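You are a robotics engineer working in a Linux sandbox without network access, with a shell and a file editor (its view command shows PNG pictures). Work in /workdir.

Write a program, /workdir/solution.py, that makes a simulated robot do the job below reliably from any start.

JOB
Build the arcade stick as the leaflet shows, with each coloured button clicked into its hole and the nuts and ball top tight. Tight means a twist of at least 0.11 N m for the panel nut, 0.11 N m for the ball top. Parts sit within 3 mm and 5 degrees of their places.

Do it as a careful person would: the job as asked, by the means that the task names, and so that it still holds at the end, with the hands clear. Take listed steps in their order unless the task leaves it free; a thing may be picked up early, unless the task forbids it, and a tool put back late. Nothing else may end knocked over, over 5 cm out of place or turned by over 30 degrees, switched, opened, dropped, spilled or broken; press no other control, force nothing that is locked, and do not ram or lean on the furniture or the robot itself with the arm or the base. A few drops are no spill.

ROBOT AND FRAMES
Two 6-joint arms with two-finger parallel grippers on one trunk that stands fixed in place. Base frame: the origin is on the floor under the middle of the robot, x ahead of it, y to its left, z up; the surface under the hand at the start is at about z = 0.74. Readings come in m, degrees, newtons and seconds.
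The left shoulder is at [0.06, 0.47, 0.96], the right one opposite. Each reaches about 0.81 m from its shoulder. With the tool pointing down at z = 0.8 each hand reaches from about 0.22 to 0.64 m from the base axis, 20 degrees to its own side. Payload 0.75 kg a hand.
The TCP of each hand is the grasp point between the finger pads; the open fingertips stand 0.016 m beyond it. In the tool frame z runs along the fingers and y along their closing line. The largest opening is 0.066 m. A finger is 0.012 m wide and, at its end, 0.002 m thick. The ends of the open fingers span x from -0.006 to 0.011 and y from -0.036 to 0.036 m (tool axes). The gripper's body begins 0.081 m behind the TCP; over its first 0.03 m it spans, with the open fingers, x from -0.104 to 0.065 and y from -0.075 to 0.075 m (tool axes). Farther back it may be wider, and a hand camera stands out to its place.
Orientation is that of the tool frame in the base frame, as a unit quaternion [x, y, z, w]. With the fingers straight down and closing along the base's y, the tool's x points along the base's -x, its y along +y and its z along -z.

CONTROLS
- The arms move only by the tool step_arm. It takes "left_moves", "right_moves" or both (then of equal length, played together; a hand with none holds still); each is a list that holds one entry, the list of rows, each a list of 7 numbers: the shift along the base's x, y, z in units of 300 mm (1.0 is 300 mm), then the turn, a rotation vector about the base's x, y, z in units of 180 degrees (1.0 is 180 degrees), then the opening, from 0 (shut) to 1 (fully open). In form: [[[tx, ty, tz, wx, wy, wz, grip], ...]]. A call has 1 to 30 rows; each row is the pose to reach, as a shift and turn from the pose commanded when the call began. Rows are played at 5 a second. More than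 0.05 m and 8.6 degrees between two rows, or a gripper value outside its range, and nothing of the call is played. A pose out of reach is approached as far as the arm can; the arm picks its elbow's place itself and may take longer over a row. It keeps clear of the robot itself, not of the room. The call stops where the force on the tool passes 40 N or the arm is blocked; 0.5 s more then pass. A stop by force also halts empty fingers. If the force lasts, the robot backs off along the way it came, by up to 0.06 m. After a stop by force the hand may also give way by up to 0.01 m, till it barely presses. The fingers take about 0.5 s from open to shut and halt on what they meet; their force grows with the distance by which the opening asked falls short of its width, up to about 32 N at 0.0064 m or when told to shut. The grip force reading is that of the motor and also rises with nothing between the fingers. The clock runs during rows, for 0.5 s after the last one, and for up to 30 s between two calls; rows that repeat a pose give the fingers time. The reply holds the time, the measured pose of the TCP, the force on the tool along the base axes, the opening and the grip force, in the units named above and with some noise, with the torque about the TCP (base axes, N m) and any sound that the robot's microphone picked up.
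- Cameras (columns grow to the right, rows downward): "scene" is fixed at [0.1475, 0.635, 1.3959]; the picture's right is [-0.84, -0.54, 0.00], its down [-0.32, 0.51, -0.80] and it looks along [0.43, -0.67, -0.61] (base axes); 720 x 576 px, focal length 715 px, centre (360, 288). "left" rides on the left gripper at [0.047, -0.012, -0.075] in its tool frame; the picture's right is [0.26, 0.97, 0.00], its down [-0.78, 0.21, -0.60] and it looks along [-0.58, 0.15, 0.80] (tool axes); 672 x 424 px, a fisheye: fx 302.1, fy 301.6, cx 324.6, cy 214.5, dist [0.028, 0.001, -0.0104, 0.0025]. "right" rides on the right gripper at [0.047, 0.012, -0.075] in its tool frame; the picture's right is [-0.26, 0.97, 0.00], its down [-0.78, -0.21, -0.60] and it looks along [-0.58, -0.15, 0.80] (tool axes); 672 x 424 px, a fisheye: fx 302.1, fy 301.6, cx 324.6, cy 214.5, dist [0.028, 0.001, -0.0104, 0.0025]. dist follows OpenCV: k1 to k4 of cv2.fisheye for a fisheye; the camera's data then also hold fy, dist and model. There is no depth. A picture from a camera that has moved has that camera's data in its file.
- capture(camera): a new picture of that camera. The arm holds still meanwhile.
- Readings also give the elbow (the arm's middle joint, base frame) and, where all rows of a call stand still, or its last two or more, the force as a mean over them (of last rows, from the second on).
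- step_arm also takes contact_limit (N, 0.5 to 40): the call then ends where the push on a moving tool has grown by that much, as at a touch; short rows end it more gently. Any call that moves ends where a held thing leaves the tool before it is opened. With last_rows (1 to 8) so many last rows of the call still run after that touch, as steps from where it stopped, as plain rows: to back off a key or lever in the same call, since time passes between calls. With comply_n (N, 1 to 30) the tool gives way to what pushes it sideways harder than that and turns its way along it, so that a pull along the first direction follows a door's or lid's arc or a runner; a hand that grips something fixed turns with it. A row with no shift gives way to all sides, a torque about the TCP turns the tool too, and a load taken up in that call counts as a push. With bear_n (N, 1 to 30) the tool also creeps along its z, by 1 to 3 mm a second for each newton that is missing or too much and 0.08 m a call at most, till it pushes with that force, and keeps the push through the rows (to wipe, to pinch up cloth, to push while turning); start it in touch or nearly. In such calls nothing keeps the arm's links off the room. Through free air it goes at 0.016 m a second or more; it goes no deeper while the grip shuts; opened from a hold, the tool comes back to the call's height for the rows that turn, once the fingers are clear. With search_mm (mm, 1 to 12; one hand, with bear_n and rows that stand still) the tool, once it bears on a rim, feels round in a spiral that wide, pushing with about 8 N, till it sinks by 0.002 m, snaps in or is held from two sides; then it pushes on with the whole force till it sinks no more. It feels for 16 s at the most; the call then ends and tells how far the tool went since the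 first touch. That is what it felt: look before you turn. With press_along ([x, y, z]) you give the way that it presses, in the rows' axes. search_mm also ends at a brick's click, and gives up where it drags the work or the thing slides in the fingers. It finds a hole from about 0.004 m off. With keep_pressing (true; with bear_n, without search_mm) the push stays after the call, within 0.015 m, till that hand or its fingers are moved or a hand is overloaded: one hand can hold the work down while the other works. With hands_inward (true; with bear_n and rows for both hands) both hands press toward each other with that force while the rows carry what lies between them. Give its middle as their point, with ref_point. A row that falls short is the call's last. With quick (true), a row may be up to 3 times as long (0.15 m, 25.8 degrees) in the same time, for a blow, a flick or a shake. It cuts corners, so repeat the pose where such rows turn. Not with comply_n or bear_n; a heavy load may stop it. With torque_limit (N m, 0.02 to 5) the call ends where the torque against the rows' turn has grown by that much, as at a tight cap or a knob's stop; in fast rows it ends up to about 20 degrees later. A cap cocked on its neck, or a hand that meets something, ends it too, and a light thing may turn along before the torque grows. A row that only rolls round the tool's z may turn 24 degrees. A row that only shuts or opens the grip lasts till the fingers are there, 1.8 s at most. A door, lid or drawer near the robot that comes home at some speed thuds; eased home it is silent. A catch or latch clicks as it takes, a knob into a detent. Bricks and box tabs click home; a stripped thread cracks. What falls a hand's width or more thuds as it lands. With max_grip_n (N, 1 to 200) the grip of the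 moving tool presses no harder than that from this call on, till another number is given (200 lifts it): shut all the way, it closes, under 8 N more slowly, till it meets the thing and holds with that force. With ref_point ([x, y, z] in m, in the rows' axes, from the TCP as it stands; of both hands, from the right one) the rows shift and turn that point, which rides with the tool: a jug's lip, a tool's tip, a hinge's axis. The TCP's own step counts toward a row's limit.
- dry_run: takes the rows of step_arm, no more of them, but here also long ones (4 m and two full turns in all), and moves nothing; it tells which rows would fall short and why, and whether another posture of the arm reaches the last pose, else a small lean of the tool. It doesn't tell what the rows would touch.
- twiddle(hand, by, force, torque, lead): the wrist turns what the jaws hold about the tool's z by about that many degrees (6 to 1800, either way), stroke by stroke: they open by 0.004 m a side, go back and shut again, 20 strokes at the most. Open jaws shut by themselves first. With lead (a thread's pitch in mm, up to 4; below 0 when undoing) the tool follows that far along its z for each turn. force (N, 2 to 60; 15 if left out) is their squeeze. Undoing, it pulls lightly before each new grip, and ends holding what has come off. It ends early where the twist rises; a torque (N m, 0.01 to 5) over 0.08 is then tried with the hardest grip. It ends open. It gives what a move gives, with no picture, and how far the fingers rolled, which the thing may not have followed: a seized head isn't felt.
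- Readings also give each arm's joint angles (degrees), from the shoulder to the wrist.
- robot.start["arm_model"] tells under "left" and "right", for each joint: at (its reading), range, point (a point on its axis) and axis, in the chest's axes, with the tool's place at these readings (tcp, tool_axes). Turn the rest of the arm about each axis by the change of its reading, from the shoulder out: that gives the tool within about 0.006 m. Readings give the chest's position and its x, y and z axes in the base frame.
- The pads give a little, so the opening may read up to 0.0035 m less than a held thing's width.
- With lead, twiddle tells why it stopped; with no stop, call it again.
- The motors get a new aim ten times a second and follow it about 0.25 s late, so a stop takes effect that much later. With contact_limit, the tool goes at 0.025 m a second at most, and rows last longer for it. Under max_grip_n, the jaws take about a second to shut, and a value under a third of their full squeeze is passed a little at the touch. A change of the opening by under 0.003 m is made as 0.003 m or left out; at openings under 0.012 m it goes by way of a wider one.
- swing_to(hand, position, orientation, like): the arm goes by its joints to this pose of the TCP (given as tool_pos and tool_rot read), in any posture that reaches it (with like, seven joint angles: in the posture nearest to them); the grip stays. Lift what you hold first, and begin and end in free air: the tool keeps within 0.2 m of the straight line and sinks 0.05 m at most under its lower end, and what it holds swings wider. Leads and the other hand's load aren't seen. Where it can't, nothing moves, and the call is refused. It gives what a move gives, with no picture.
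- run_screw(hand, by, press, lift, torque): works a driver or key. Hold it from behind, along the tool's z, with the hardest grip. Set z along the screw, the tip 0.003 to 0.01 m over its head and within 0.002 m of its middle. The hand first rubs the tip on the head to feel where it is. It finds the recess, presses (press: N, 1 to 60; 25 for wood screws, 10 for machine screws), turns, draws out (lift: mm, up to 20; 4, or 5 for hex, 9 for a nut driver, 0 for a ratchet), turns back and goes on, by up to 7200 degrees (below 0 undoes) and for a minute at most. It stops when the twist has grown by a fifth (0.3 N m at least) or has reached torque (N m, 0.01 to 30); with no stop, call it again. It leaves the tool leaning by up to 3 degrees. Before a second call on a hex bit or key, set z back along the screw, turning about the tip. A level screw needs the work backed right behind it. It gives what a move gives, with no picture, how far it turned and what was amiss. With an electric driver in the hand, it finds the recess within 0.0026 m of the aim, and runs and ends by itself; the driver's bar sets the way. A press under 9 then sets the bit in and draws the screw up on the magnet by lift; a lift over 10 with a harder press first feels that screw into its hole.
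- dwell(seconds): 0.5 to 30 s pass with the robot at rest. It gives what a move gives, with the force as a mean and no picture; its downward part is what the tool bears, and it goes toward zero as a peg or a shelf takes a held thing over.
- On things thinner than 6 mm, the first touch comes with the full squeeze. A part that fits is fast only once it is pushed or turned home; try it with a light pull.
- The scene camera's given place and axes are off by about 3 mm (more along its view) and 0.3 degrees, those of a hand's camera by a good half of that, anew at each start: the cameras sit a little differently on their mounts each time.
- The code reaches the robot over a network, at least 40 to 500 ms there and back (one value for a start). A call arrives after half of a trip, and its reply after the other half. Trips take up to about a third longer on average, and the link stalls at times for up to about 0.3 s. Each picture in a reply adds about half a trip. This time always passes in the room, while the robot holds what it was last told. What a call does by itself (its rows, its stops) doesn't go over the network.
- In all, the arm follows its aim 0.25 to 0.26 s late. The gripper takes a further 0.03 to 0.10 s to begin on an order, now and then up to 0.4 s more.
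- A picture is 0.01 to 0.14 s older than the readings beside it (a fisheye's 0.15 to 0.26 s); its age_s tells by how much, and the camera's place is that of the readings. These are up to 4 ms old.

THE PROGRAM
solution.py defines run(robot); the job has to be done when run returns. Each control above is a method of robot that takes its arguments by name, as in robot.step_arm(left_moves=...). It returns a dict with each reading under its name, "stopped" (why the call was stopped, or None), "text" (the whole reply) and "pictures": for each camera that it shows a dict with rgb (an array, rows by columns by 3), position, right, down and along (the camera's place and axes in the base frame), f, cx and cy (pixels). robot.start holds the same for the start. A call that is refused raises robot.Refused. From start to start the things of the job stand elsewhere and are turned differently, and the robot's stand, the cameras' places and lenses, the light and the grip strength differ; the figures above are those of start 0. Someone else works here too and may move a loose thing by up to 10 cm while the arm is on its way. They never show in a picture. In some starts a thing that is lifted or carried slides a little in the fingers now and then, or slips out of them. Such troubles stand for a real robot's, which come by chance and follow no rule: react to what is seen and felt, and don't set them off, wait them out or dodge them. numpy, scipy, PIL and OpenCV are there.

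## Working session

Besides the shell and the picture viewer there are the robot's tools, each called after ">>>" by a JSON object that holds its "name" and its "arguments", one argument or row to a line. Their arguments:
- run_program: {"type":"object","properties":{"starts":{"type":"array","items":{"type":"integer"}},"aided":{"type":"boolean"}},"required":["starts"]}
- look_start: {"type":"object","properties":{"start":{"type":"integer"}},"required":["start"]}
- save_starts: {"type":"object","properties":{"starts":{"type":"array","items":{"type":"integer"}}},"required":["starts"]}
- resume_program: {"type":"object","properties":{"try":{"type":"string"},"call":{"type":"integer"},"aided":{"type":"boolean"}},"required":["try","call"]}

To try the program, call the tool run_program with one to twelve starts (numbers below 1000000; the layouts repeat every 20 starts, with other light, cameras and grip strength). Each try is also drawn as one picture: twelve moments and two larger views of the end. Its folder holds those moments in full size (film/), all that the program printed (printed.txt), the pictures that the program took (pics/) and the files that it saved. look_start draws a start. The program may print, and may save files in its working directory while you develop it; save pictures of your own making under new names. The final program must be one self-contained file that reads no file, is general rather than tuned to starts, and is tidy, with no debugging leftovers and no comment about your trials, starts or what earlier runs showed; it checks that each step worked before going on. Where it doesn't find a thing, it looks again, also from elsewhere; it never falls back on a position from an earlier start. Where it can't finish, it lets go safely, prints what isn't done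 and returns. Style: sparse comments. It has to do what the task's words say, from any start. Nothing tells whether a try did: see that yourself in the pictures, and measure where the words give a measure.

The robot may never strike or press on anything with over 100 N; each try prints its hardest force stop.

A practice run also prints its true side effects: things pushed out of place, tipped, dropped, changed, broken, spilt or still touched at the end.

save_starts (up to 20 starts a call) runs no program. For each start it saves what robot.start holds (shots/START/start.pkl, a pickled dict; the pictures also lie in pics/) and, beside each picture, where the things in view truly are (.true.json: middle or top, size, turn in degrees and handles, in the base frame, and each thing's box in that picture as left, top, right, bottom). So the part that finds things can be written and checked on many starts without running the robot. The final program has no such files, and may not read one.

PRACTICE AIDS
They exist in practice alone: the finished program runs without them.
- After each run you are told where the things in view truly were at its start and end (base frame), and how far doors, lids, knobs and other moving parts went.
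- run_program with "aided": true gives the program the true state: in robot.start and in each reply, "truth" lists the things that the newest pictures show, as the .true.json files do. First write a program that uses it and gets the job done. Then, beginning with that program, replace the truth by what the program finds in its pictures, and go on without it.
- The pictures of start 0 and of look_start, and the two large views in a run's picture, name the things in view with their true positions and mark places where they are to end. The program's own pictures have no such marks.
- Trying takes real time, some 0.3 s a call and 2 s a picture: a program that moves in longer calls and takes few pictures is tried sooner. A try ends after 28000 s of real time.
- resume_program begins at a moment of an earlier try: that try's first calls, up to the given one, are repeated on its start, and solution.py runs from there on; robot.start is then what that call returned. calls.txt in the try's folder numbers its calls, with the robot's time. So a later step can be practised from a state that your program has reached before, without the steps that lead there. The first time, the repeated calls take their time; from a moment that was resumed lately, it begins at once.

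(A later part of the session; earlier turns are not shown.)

View /workdir/v/a.png

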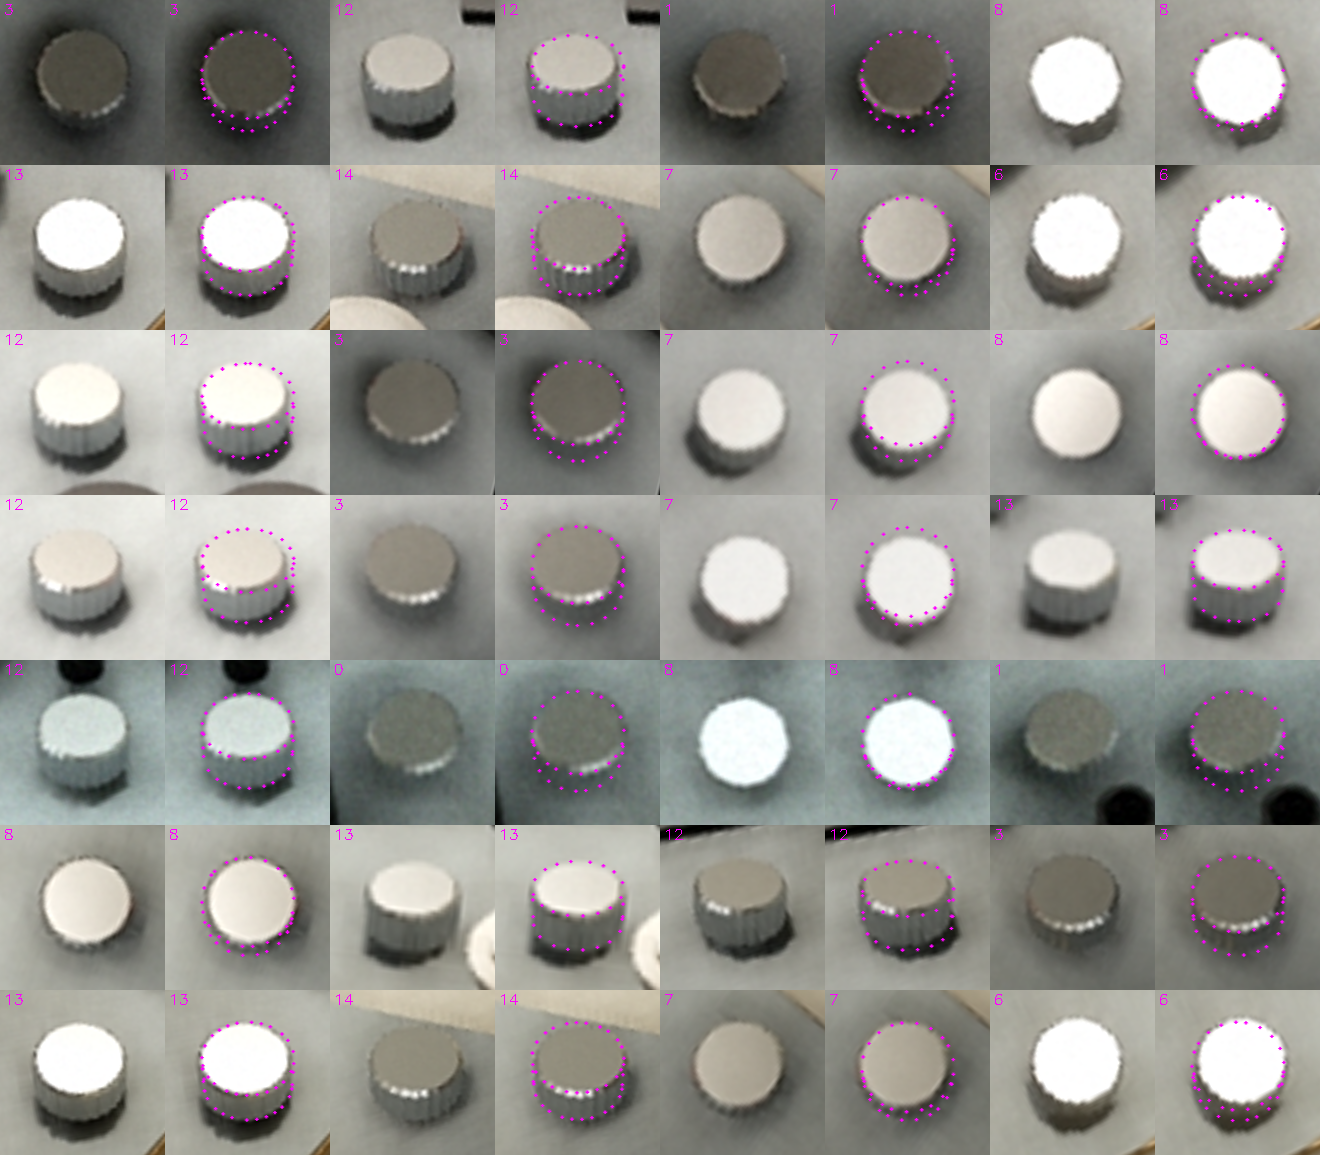

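```bash
cd /workdir/dev; ls; wc -l src/*; cat mk.sh; cat src/a_geom.py
```

```text
D15.pkl
D6.pkl
ba.py
ba2.pkl
ba2.py
cam.py
common.py
common_v2.py
e1.py
e10.py
e11.py
e2.py
e3.py
e4.py
e5.py
e6.py
e7.py
e8.py
e9.py
explib.py
found_0.pkl
found_1.pkl
found_10.pkl
found_2.pkl
found_3.pkl
found_4.pkl
found_5.pkl
found_6.pkl
found_7.pkl
found_8.pkl
found_9.pkl
g.pkl
g2.pkl
g3_1.0.pkl
g3_2.0.pkl
g4.pkl
harness.py
kin.py
lib.py
mk.sh
mont.py
o1.txt
o2.txt
pf2.py
pfit.py
plt.py
poses15.pkl
poses6.pkl
poses6b.pkl
r1.py
r2.py
r3.py
r3a.py
r4.py
r4a.py
r5.py
r6.py
r7.py
r8.py
rl.py
s1.py
show.py
src
src_v0
src_v1
src_v2
sv.py
t1.py
t10.py
t11.py
t12.py
t13.py
t14.py
t15.py
t16.py
t17.py
t18.py
t19.py
t2.py
t20.py
t21.py
t22.py
t23.py
t24.py
t25.py
t26.py
t27.py
t28.py
t29.py
t3.py
t30.py
t31.py
t32.py
t33.py
t34.py
t35.py
t36.py
t37.py
t38.py
t39.py
t4.py
t40.py
t41.py
t42.py
t43.py
t44.py
t45.py
t46.py
t47.py
t48.py
t49.py
t5.py
t50.py
t51.py
t52.py
t53.py
t54.py
t55.py
t56.py
t57.py
t58.py
t6.py
t7.py
t8.py
t9.py
trk.py
truth.py
zoom.py
  481 src/a_geom.py
  295 src/b_arm.py
  136 src/c_kit.py
  131 src/d_plan.py
  167 src/e_find.py
  155 src/f_cell.py
 1365 total
#!/bin/bash
cd /workdir/dev; cat src/[a-x]_*.py > lib.py; cat lib.py harness.py "$@" > /workdir/solution.py; echo "def note(*a): pass" >> lib.py
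if [ -n "$CK" ]; then python3 -c "
import base64,zlib,sys,pickle
b=open('/workdir/runs/$CK','rb').read(); print('resume at call',pickle.loads(b)[0],file=sys.stderr); print('CK =',base64.b64encode(zlib.compress(b)))" >> /workdir/solution.py; fi
python3 -m py_compile /workdir/solution.py
"""Builds the arcade stick. Poses are in the base frame; the kit's own measures are from the floor under the case's middle."""
import copy
import functools
import itertools

import cv2
import numpy as np
from scipy import ndimage
from scipy.spatial.transform import Rotation

MM = 1e-3
DEG = np.pi / 180
EX, EY, EZ = np.eye(3)
norm = np.linalg.norm


class Trouble(Exception):
    """A step did not work out."""


def rot(v):
    return cv2.Rodrigues(np.asarray(v, float))[0]


def rotvec(R):
    return Rotation.from_matrix(R).as_rotvec()


def unit(v):
    return v / np.maximum(norm(v, axis=-1, keepdims=True), 1e-12)


def frame(p=(0, 0, 0), R=np.eye(3)):
    T = np.eye(4)
    T[:3, :3], T[:3, 3] = R, p
    return T


def inv(T):
    return frame(-T[:3, :3].T @ T[:3, 3], T[:3, :3].T)


def apply(T, P):
    return np.asarray(P) @ T[:3, :3].T + T[:3, 3]


def moved(T, d, pivot=None):
    """T shifted by d[:3] and turned by d[3:] about the pivot, its own origin if none is given."""
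    pivot = T[:3, 3] if pivot is None else pivot
    R = rot(d[3:])
    return frame(pivot + d[:3] + R @ (T[:3, 3] - pivot), R @ T[:3, :3])


def shifted(T, v):
    return frame(T[:3, 3] + v, T[:3, :3])


def gap(A, B):
    return np.r_[A[:3, 3] - B[:3, 3], rotvec(A[:3, :3] @ B[:3, :3].T)]


def angle(a, b):
    return np.arccos(np.clip(unit(a) @ unit(b), -1, 1))


def wrap(a, period=2 * np.pi):
    return (a + period / 2) % period - period / 2


def heading(v):
    return np.arctan2(v[1], v[0])


def level(a):
    return np.array([np.cos(a), np.sin(a), 0.0])


def spread(shift, turn):
    """Covariance of a pose from its deviations in mm and degrees."""
    return np.diag(np.r_[np.broadcast_to(shift, 3) * MM, np.broadcast_to(turn, 3) * DEG] ** 2 + 1e-12)


class View:
    """A picture with its lens and its camera's pose."""

    GAIN = 30000

    def __init__(self, picture, pose):
        self.rgb, self.pose = picture['rgb'], pose
        self.focal = np.array([picture['f'], picture.get('fy', picture['f'])])
        self.centre = np.array([picture['cx'], picture['cy']])
        self.dist = picture['dist'] if picture.get('model') == 'fisheye' else None
        smooth = cv2.GaussianBlur(self.rgb.astype(np.float32) / 255, (0, 0), 0.8) ** 0.8
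        self.slopes = [cv2.Sobel(smooth, cv2.CV_32F, k, 1 - k, scale=self.GAIN / 8).astype(np.int16) for k in (1, 0)]
        self.free = np.zeros(self.rgb.shape[:2], bool)
        self.free[3:-3, 3:-3] = True
        if self.dist is not None:
            v, u = np.indices(self.free.shape)
            self.free &= np.hypot(u - self.centre[0], v - self.centre[1]) < 325
        self.maps = {}

    @property
    def eye(self):
        return self.pose[:3, 3]

    def bend(self, t):
        (k1, k2, k3, k4), s = self.dist, t * t
        return 1 + s * (k1 + s * (k2 + s * (k3 + s * k4)))

    def project(self, P):
        q = (np.asarray(P) - self.eye) @ self.pose[:3, :3]
        if self.dist is None:
            return q[..., :2] / np.maximum(q[..., 2:], 1e-3) * self.focal + self.centre
        r = np.sqrt(q[..., 0] ** 2 + q[..., 1] ** 2 + 1e-18)
        t = np.arctan2(r, q[..., 2])
        return q[..., :2] * (t * self.bend(np.minimum(t, 1.4)) / r)[..., None] * self.focal + self.centre

    def ray(self, uv):
        m = (np.asarray(uv, float) - self.centre) / self.focal
        if self.dist is None:
            return unit(np.concatenate([m, np.ones_like(m[..., :1])], -1)) @ self.pose[:3, :3].T
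        t = bent = norm(m, axis=-1, keepdims=True)
        for _ in range(5):
            t = bent / self.bend(t)
        return np.concatenate([unit(m) * np.sin(t), np.cos(t)], -1) @ self.pose[:3, :3].T

    def hit(self, uv, z):
        d = self.ray(uv)
        return self.eye + d * ((z - self.eye[2]) / d[..., 2:])

    def shows(self, uv):
        h, w = self.free.shape
        i = np.round(uv).astype(int)
        return self.free[np.clip(i[..., 1], 0, h - 1), np.clip(i[..., 0], 0, w - 1)]

    @staticmethod
    def sample(image, uv):
        grid = uv.reshape(-1, uv.shape[-2], 2).astype(np.float32)
        return cv2.remap(image, grid, None, cv2.INTER_LINEAR).reshape(uv.shape[:-1] + image.shape[2:])

    def normals(self, P, T):
        uv = self.project(P)
        t = unit(self.project(P + T * 1e-4) - uv)
        return uv, np.stack([t[..., 1], -t[..., 0]], -1)

    def flow(self, P, pivot):
        """How the points move in the picture as their body shifts and turns about the pivot."""
        steps = [np.broadcast_to(e, P.shape) for e in np.eye(3)] + [np.cross(e, P - pivot) for e in np.eye(3)]
        return np.moveaxis(self.project(P + 1e-5 * np.array(steps)) - self.project(P), 0, -1) / 1e-5

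    def edge_field(self):
        """For each pixel: how clear an edge it is on, and twice the angle of that edge's normal."""
        gx, gy = (g.astype(np.float32) / self.GAIN for g in self.slopes)
        xx, yy, xy = (np.einsum('ijk,ijk->ij', a, b) for a, b in ((gx, gx), (gy, gy), (gx, gy)))
        return np.clip((np.sqrt(xx + yy) - 0.008) / 0.045, 0, 1) * self.free, np.arctan2(2 * xy, xx - yy)

    def edge_maps(self, blur):
        """For eight directions, how much edge there is around each pixel; at half the size for a wide blur."""
        if blur not in self.maps:
            size, way = self.edge_field()
            maps = [size * np.square(np.square(np.maximum(np.cos(way - np.float32(k * np.pi / 4)), 0))) for k in range(8)]
            if blur >= 2:
                maps = [cv2.resize(m, None, fx=0.5, fy=0.5, interpolation=cv2.INTER_AREA) for m in maps]
            maps = np.array([cv2.GaussianBlur(m, (0, 0), blur / 2 if blur >= 2 else blur) for m in maps])
            self.maps[blur] = (maps - 0.7 * maps.mean(0)).astype(np.float16)
        return self.maps[blur]

    def edge_score(self, uv, n, blur):
        """How well edges with these normals show at these pixels."""
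        maps = self.edge_maps(blur)
        i = (uv + 0.5).astype(np.int32) >> int(blur >= 2)
        way = np.round(np.arctan2(n[..., 1], n[..., 0]) / (np.pi / 8)).astype(int) % 8
        return maps[way, np.clip(i[..., 1], 0, maps.shape[1] - 1), np.clip(i[..., 0], 0, maps.shape[2] - 1)].astype(np.float32)

    def peaks(self, uv, n, reach):
        """Along each normal, at every half pixel: the exact place of an edge there, and its strength."""
        o = np.arange(-reach - 0.5, reach + 0.51, 0.5)
        line = uv[:, None] + o[:, None] * n[:, None]
        gx, gy = (self.sample(g, line) / self.GAIN for g in self.slopes)
        nx, ny = n[:, 0, None, None], n[:, 1, None, None]
        across, along = norm(gx * nx + gy * ny, axis=2), norm(gx * ny - gy * nx, axis=2)
        a, b, c = across[:, :-2], across[:, 1:-1], across[:, 2:]
        peak = (b >= a) & (b > c) & (b > 1.5 * along[:, 1:-1]) & (b > 0.01)
        return o[1:-1] + peak * 0.25 * (a - c) / np.minimum(a - 2 * b + c, -1e-9), peak * b

    def find_edges(self, uv, n, reach):
        """Distance to the likeliest edge along each normal, and its weight."""
        off, size = self.peaks(uv, n, reach)
        best = np.arange(len(uv)), (np.sqrt(np.minimum(size, 0.12)) * np.exp(-0.5 * (off / (0.6 * reach)) ** 2)).argmax(1)
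        return off[best], np.minimum(size[best] / 0.04, 1)


class Shape:
    """Edges, round sides and solid blocks of a body. Sizes are given in mm."""

    step = 1.2

    def __init__(self):
        self.P, self.T, self.W = np.zeros((0, 3)), np.zeros((0, 3)), np.zeros(0)
        self.boxes, self.drums, self.sides, self.balls = [], [], [], []

    def add(self, P, T, weight):
        self.P, self.T = np.vstack([self.P, P * MM]), np.vstack([self.T, np.broadcast_to(T, P.shape)])
        self.W = np.r_[self.W, np.full(len(P), weight)]

    def line(self, a, b, weight=1.0):
        a, b = np.array(a, float), np.array(b, float)
        n = max(2, int(norm(b - a) / self.step))
        self.add(a + (b - a) * ((np.arange(n) + 0.5) / n)[:, None], unit(b - a), weight)

    def loop(self, corners, z, weight=1.0):
        for a, b in zip(corners, corners[1:] + corners[:1]):
            self.line((*a, z), (*b, z), weight)

    def circle(self, centre, r, weight=1.0, start=0.0, span=2 * np.pi):
        n = max(int(1.6 * span), int(r * span / self.step))
        a = start + span * (np.arange(n) + 0.5) / n
        self.add(np.array(centre) + r * np.c_[np.cos(a), np.sin(a), 0 * a], np.c_[-np.sin(a), np.cos(a), 0 * a], weight)

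    def outline(self, x, y, z, r=0.0, weight=1.0):
        for k in range(2):
            self.line((x[k], y[0] + r, z), (x[k], y[1] - r, z), weight)
            self.line((x[0] + r, y[k], z), (x[1] - r, y[k], z), weight)
        if r > 2:
            for k, c in enumerate([(x[1] - r, y[1] - r), (x[0] + r, y[1] - r), (x[0] + r, y[0] + r), (x[1] - r, y[0] + r)]):
                self.circle((*c, z), r, weight, k * np.pi / 2, np.pi / 2)

    def solid(self, x, y, z):
        self.boxes.append(np.sort(np.array([x, y, z], float)).T * MM)

    def box(self, x, y, z, weight=1.0):
        self.solid(x, y, z)
        for h in z:
            self.outline(x, y, h, 0, weight)
        for c in itertools.product(x, y):
            self.line((*c, z[0]), (*c, z[1]), weight)

    def drum(self, r, z, at=(0, 0), rims=(1.0, 1.0), weight=1.0):
        self.drums.append(np.array([*at, r, *z]) * MM)
        if weight:
            self.sides.append((self.drums[-1], weight))
        for h, w in zip(z, rims):
            if w:
                self.circle((*at, h), r, w)

    def bounds(self):
        corners = self.boxes + [[(x - r, y - r, z0), (x + r, y + r, z1)] for x, y, r, z0, z1 in self.drums]
        corners = np.vstack(corners + [[centre - r, centre + r] for centre, r in self.balls])
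        return corners.min(0), corners.max(0)

    def edges(self, eye):
        """Points, tangents and weights of the edges, with the outlines of round parts as the eye sees them."""
        P, T, W = [self.P], [self.T], [self.W]
        for (x, y, r, z0, z1), weight in self.sides:
            d = eye[:2] - (x, y)
            if norm(d) > 1.2 * r:
                n = max(1, int((z1 - z0) / MM / self.step))
                for a in heading(d) + np.array([-1, 1]) * np.arccos(r / norm(d)):
                    P.append(r * level(a) + np.c_[np.full(n, x), np.full(n, y), z0 + (z1 - z0) * (np.arange(n) + 0.5) / n])
                    T.append(np.tile(EZ, (n, 1)))
                    W.append(np.full(n, weight))
        for centre, r in self.balls:
            d = eye - centre
            e1 = unit(np.cross(d, (0.3, 0.5, 0.1)))
            e2, a, k = np.cross(unit(d), e1), np.arange(90)[:, None] * np.pi / 45, r * r / (d @ d)
            P.append(centre + k * d + r * np.sqrt(1 - k) * (np.cos(a) * e1 + np.sin(a) * e2))
            T.append(np.cos(a) * e2 - np.sin(a) * e1)
            W.append(np.ones(90))
        return np.vstack(P), np.vstack(T), np.concatenate(W)

    def hides(self, P, eye, grow=-0.3 * MM):
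        """Which points lie behind the solids."""
        d = (eye - P)[:, None] + 1e-12
        hidden = np.zeros(len(P), bool)
        if self.boxes:
            B = np.array(self.boxes)
            a, b = (B[:, 0] - grow - P[:, None]) / d, (B[:, 1] + grow - P[:, None]) / d
            hidden |= (np.maximum(np.minimum(a, b).max(2), 0) < np.minimum(np.maximum(a, b).min(2), 1)).any(1)
        if self.drums:
            x, y, r, z0, z1 = np.array(self.drums).T
            px, py, dd = P[:, :1] - x, P[:, 1:2] - y, (d[..., :2] ** 2).sum(2)
            mid = -(px * d[..., 0] + py * d[..., 1]) / dd
            half = np.sqrt(np.maximum(mid ** 2 - (px ** 2 + py ** 2 - (r + grow) ** 2) / dd, 0))
            a, b = (z0 - grow - P[:, 2:]) / d[..., 2], (z1 + grow - P[:, 2:]) / d[..., 2]
            first = np.maximum(np.maximum(np.minimum(a, b), mid - half), 0)
            hidden |= (first < np.minimum(np.minimum(np.maximum(a, b), mid + half), 1)).any(1)
        for centre, r in self.balls:
            t = np.clip(((centre - P) * d[:, 0]).sum(1) / (d[:, 0] ** 2).sum(1), 0, 1)
            hidden |= norm(P + t[:, None] * d[:, 0] - centre, axis=1) < r + grow
        return hidden

    def skin(self):
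        """Some points on the outside."""
        P = np.vstack([self.edges(eye)[0] for eye in np.eye(3)])
        return P[::max(1, len(P) // 250)]

    def distance(self, P):
        """Distance of each point from the solids, below zero inside."""
        best = np.full(len(P), 1.0)
        parts = []
        if self.boxes:
            B = np.array(self.boxes)
            parts.append(np.maximum(B[:, 0] - P[:, None], P[:, None] - B[:, 1]))
        if self.drums:
            x, y, r, z0, z1 = np.array(self.drums).T
            parts.append(np.stack([np.hypot(P[:, :1] - x, P[:, 1:2] - y) - r, np.maximum(z0 - P[:, 2:], P[:, 2:] - z1)], -1))
        for out in parts:
            best = np.minimum(best, (norm(np.maximum(out, 0), axis=2) + np.minimum(out.max(2), 0)).min(1))
        for centre, r in self.balls:
            best = np.minimum(best, norm(P - centre, axis=1) - r)
        return best


class Thing:
    def __init__(self, kind, shape, pose, colour=None):
        self.kind, self.shape, self.pose, self.colour = kind, shape, pose, colour
        self.fitted = False

    @property
    def at(self):
        return self.pose[:3, 3]

    @property
    def axis(self):
        return self.pose[:3, 2]

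    @property
    def middle(self):
        return apply(self.pose, sum(self.shape.bounds) / 2)

    @property
    def size(self):
        return (self.shape.bounds[1] - self.shape.bounds[0]).max()

    def distance(self, P):
        return self.shape.distance(apply(inv(self.pose), P))

    def hides(self, P, eye, grow):
        back = inv(self.pose)
        return self.shape.hides(apply(back, P), apply(back, eye), grow)

    def put(self, pose):
        other = copy.copy(self)
        other.pose = pose
        return other


def seen_edges(view, things, others=()):
    """The edges of the things that neither they, the others nor the fingers hide."""
    parts = []
    for thing in things:
        P, T, W = thing.shape.edges(apply(inv(thing.pose), view.eye))
        parts.append((apply(thing.pose, P), T @ thing.pose[:3, :3].T, W))
    P, T, W = (np.concatenate(x) for x in zip(*parts))
    uv = view.project(P)
    length = np.cumsum(np.minimum(norm(view.project(P + T * Shape.step * MM) - uv, axis=1) / 4, 1))
    keep = np.nonzero(view.shows(uv) & (np.diff(np.floor(length), prepend=0) > 0))[0]
    for group, grow in ((things, -0.3 * MM), (others, 0.7 * MM)):
        for thing in group:
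            keep = keep[~thing.hides(P[keep], view.eye, grow)]
    return P[keep], T[keep], W[keep]


class Fit:
    """The motion d about a pivot that lays model edges on those of the pictures."""

    def __init__(self, views, sets, pivot, cov, d, reaches):
        self.pivot, prior = pivot, np.linalg.inv(cov)
        for reach in reaches:
            motion, rows = moved(np.eye(4), d, pivot), []
            for view, (P, T, W) in zip(views, sets):
                P = apply(motion, P)
                uv, n = view.normals(P, T @ motion[:3, :3].T)
                off, w = view.find_edges(uv, n, reach)
                rows.append((np.einsum('ij,ijk->ik', n, view.flow(P, pivot + d[:3])), off, w * W, W))
            J, off, w, W = (np.concatenate(x) for x in zip(*rows))
            step = np.zeros(6)
            for scale in (0.5, 0.35, 0.3):
                soft = w / (1 + ((off - J @ step) / (scale * reach)) ** 2) ** 2
                self.info = (J.T * soft) @ J
                step = np.linalg.solve(self.info + prior, (J.T * soft) @ off - prior @ d)
            d = d + step
        self.d, self.cov, self.count = d, np.linalg.inv(self.info + prior), W.sum()
        self.matched = (w * np.exp(-((off - J @ step) / 0.9) ** 2)).sum()
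        self.share = self.matched / self.count
        self.merit = self.matched - 0.5 * d @ prior @ d
        self.unbiased = d + np.linalg.solve(self.info + np.linalg.inv(spread(30, 10)), prior @ d)


def guesses(views, sets, pivot, cov, count):
    """The likeliest motions on a grid over the directions in which the picture is most in doubt."""
    sizes, axes = np.linalg.eigh(cov)
    root = axes * np.sqrt(np.maximum(sizes, 0))
    thin = max(1, sum(len(s[0]) for s in sets) // 350)
    data = [(view, *view.normals(P[::thin], T[::thin]), view.flow(P[::thin], pivot), W[::thin])
            for view, (P, T, W) in zip(views, sets)]
    A = np.vstack([np.einsum('ij,ijk->ik', n, flow) for _, _, n, flow, _ in data]) @ root
    _, pixels, ways = np.linalg.svd(A / np.sqrt(len(A)), full_matrices=False)
    for step in (1.5, 2.5, 4.0, 6.0):
        halves = (2.7 * pixels[:4] / step + 0.5).astype(int)
        if np.prod(2 * halves + 1) < 9000:
            break
    grid = np.stack(np.meshgrid(*[np.arange(-h, h + 1) for h in halves], indexing='ij'), -1) * step / pixels[:4]
    D = grid @ ways[:4] @ root.T
    score = sum(view.edge_score(uv + (D @ flow.reshape(-1, 6).T).reshape(D.shape[:-1] + (-1, 2)), n, max(1.5, 0.8 * step)) @ W
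                for view, uv, n, flow, W in data)
    score = score * np.exp(-0.015 * (grid ** 2).sum(-1))
    peak = score == ndimage.maximum_filter(score, 3)
    return D[peak][np.argsort(-score[peak])[:count]], step


def rivals(views, sets, pivot, cov, d, count=160, reach=16):
    """The best of many quick fits that start from around d."""
    motion, prior, rows = moved(np.eye(4), d, pivot), np.linalg.inv(cov), []
    thin = max(1, sum(len(s[0]) for s in sets) // 300)
    for view, (P, T, W) in zip(views, sets):
        P = apply(motion, P[::thin])
        uv, n = view.normals(P, T[::thin] @ motion[:3, :3].T)
        rows.append((np.einsum('ij,ijk->ik', n, view.flow(P, pivot + d[:3])), *view.peaks(uv, n, reach), thin * W[::thin]))
    J, off, size, W = (np.concatenate(x) for x in zip(*rows))
    size, outer, points = np.minimum(size / 0.04, 1), (J[:, :, None] * J[:, None]).reshape(-1, 36), np.arange(len(J))
    root = np.linalg.cholesky(np.linalg.inv(J.T @ J / len(J) / 5 ** 2 + prior))
    D = np.random.default_rng(0).normal(size=(count, 6)) @ root.T
    for blur in (2.5, 1.7, 1.1, 0.7):
        mass, pull = (ndimage.gaussian_filter1d(x, 2 * blur, mode='constant') * 5 * blur for x in (size, size * off))
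        pull = pull / (mass + 1e-9)
        for _ in range(3):
            at = points, np.clip(np.round(2 * (D @ J.T + reach)).astype(int), 0, 4 * reach)
            w = W * np.minimum(mass[at], 1)
            D = np.linalg.solve((w @ outer).reshape(-1, 6, 6) + prior, ((w * pull[at]) @ J - prior @ d)[..., None])[..., 0]
    merit = w.sum(1) - 0.5 * (((d + D) @ prior) * (d + D)).sum(1)
    best = []
    for k in np.argsort(-merit)[:30]:
        if all(np.abs(J @ (D[k] - other)).max() > 2 for other in best):
            best.append(D[k])
    return d + np.array(best[:3])


def align(views, things, cov, others=(), pivot=None, tries=3):
    """Fits things, as one rigid body, to the pictures; None where too little of them is in view."""
    pivot = things[0].at if pivot is None else pivot

    def edges(d):
        there = [t.put(moved(t.pose, d, pivot)) for t in things]
        back = inv(moved(np.eye(4), d, pivot))
        found = [(v, seen_edges(v, there, others)) for v in views]
        found = [(v, (apply(back, P), T @ back[:3, :3].T, W)) for v, (P, T, W) in found if len(P) > 5]
        return tuple(zip(*found)) if sum(len(s[0]) for _, s in found) > 15 else None

    def best_of(starts, reaches):
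        return max((Fit(*data, pivot, cov, d, reaches) for d in starts), key=lambda f: f.merit)

    data = edges(np.zeros(6))
    if data is None:
        return None
    starts, step = guesses(*data, pivot, cov, tries)
    best = best_of(starts, (2 * step + 1, step + 2, 3, 2))
    for _ in range(3):
        data = edges(best.d)
        if data is None:
            return None
        last = Fit(*data, pivot, cov, best.d, (3, 2, 2))
        best = best_of(rivals(*data, pivot, cov, last.d), (3, 2, 2))
        if best.merit < 1.02 * last.merit:
            return max(best, last, key=lambda f: f.merit)
    return best


def scan(views, things, offsets, blur, others=(), count=60):
    """How well the things' edges show when they are shifted by each offset, and how much edge is in view."""
    score, weight = np.zeros(len(offsets)), 0.0
    for view in views:
        P, T, W = seen_edges(view, things, others)
        thin = max(1, len(P) // count)
        if len(P) > 3:
            P, T, W = P[::thin], T[::thin], W[::thin] * thin
            score += view.edge_score(view.project(P + offsets[:, None]), view.normals(P, T)[1], blur) @ W
            weight += W.sum()
    return score, weight
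```

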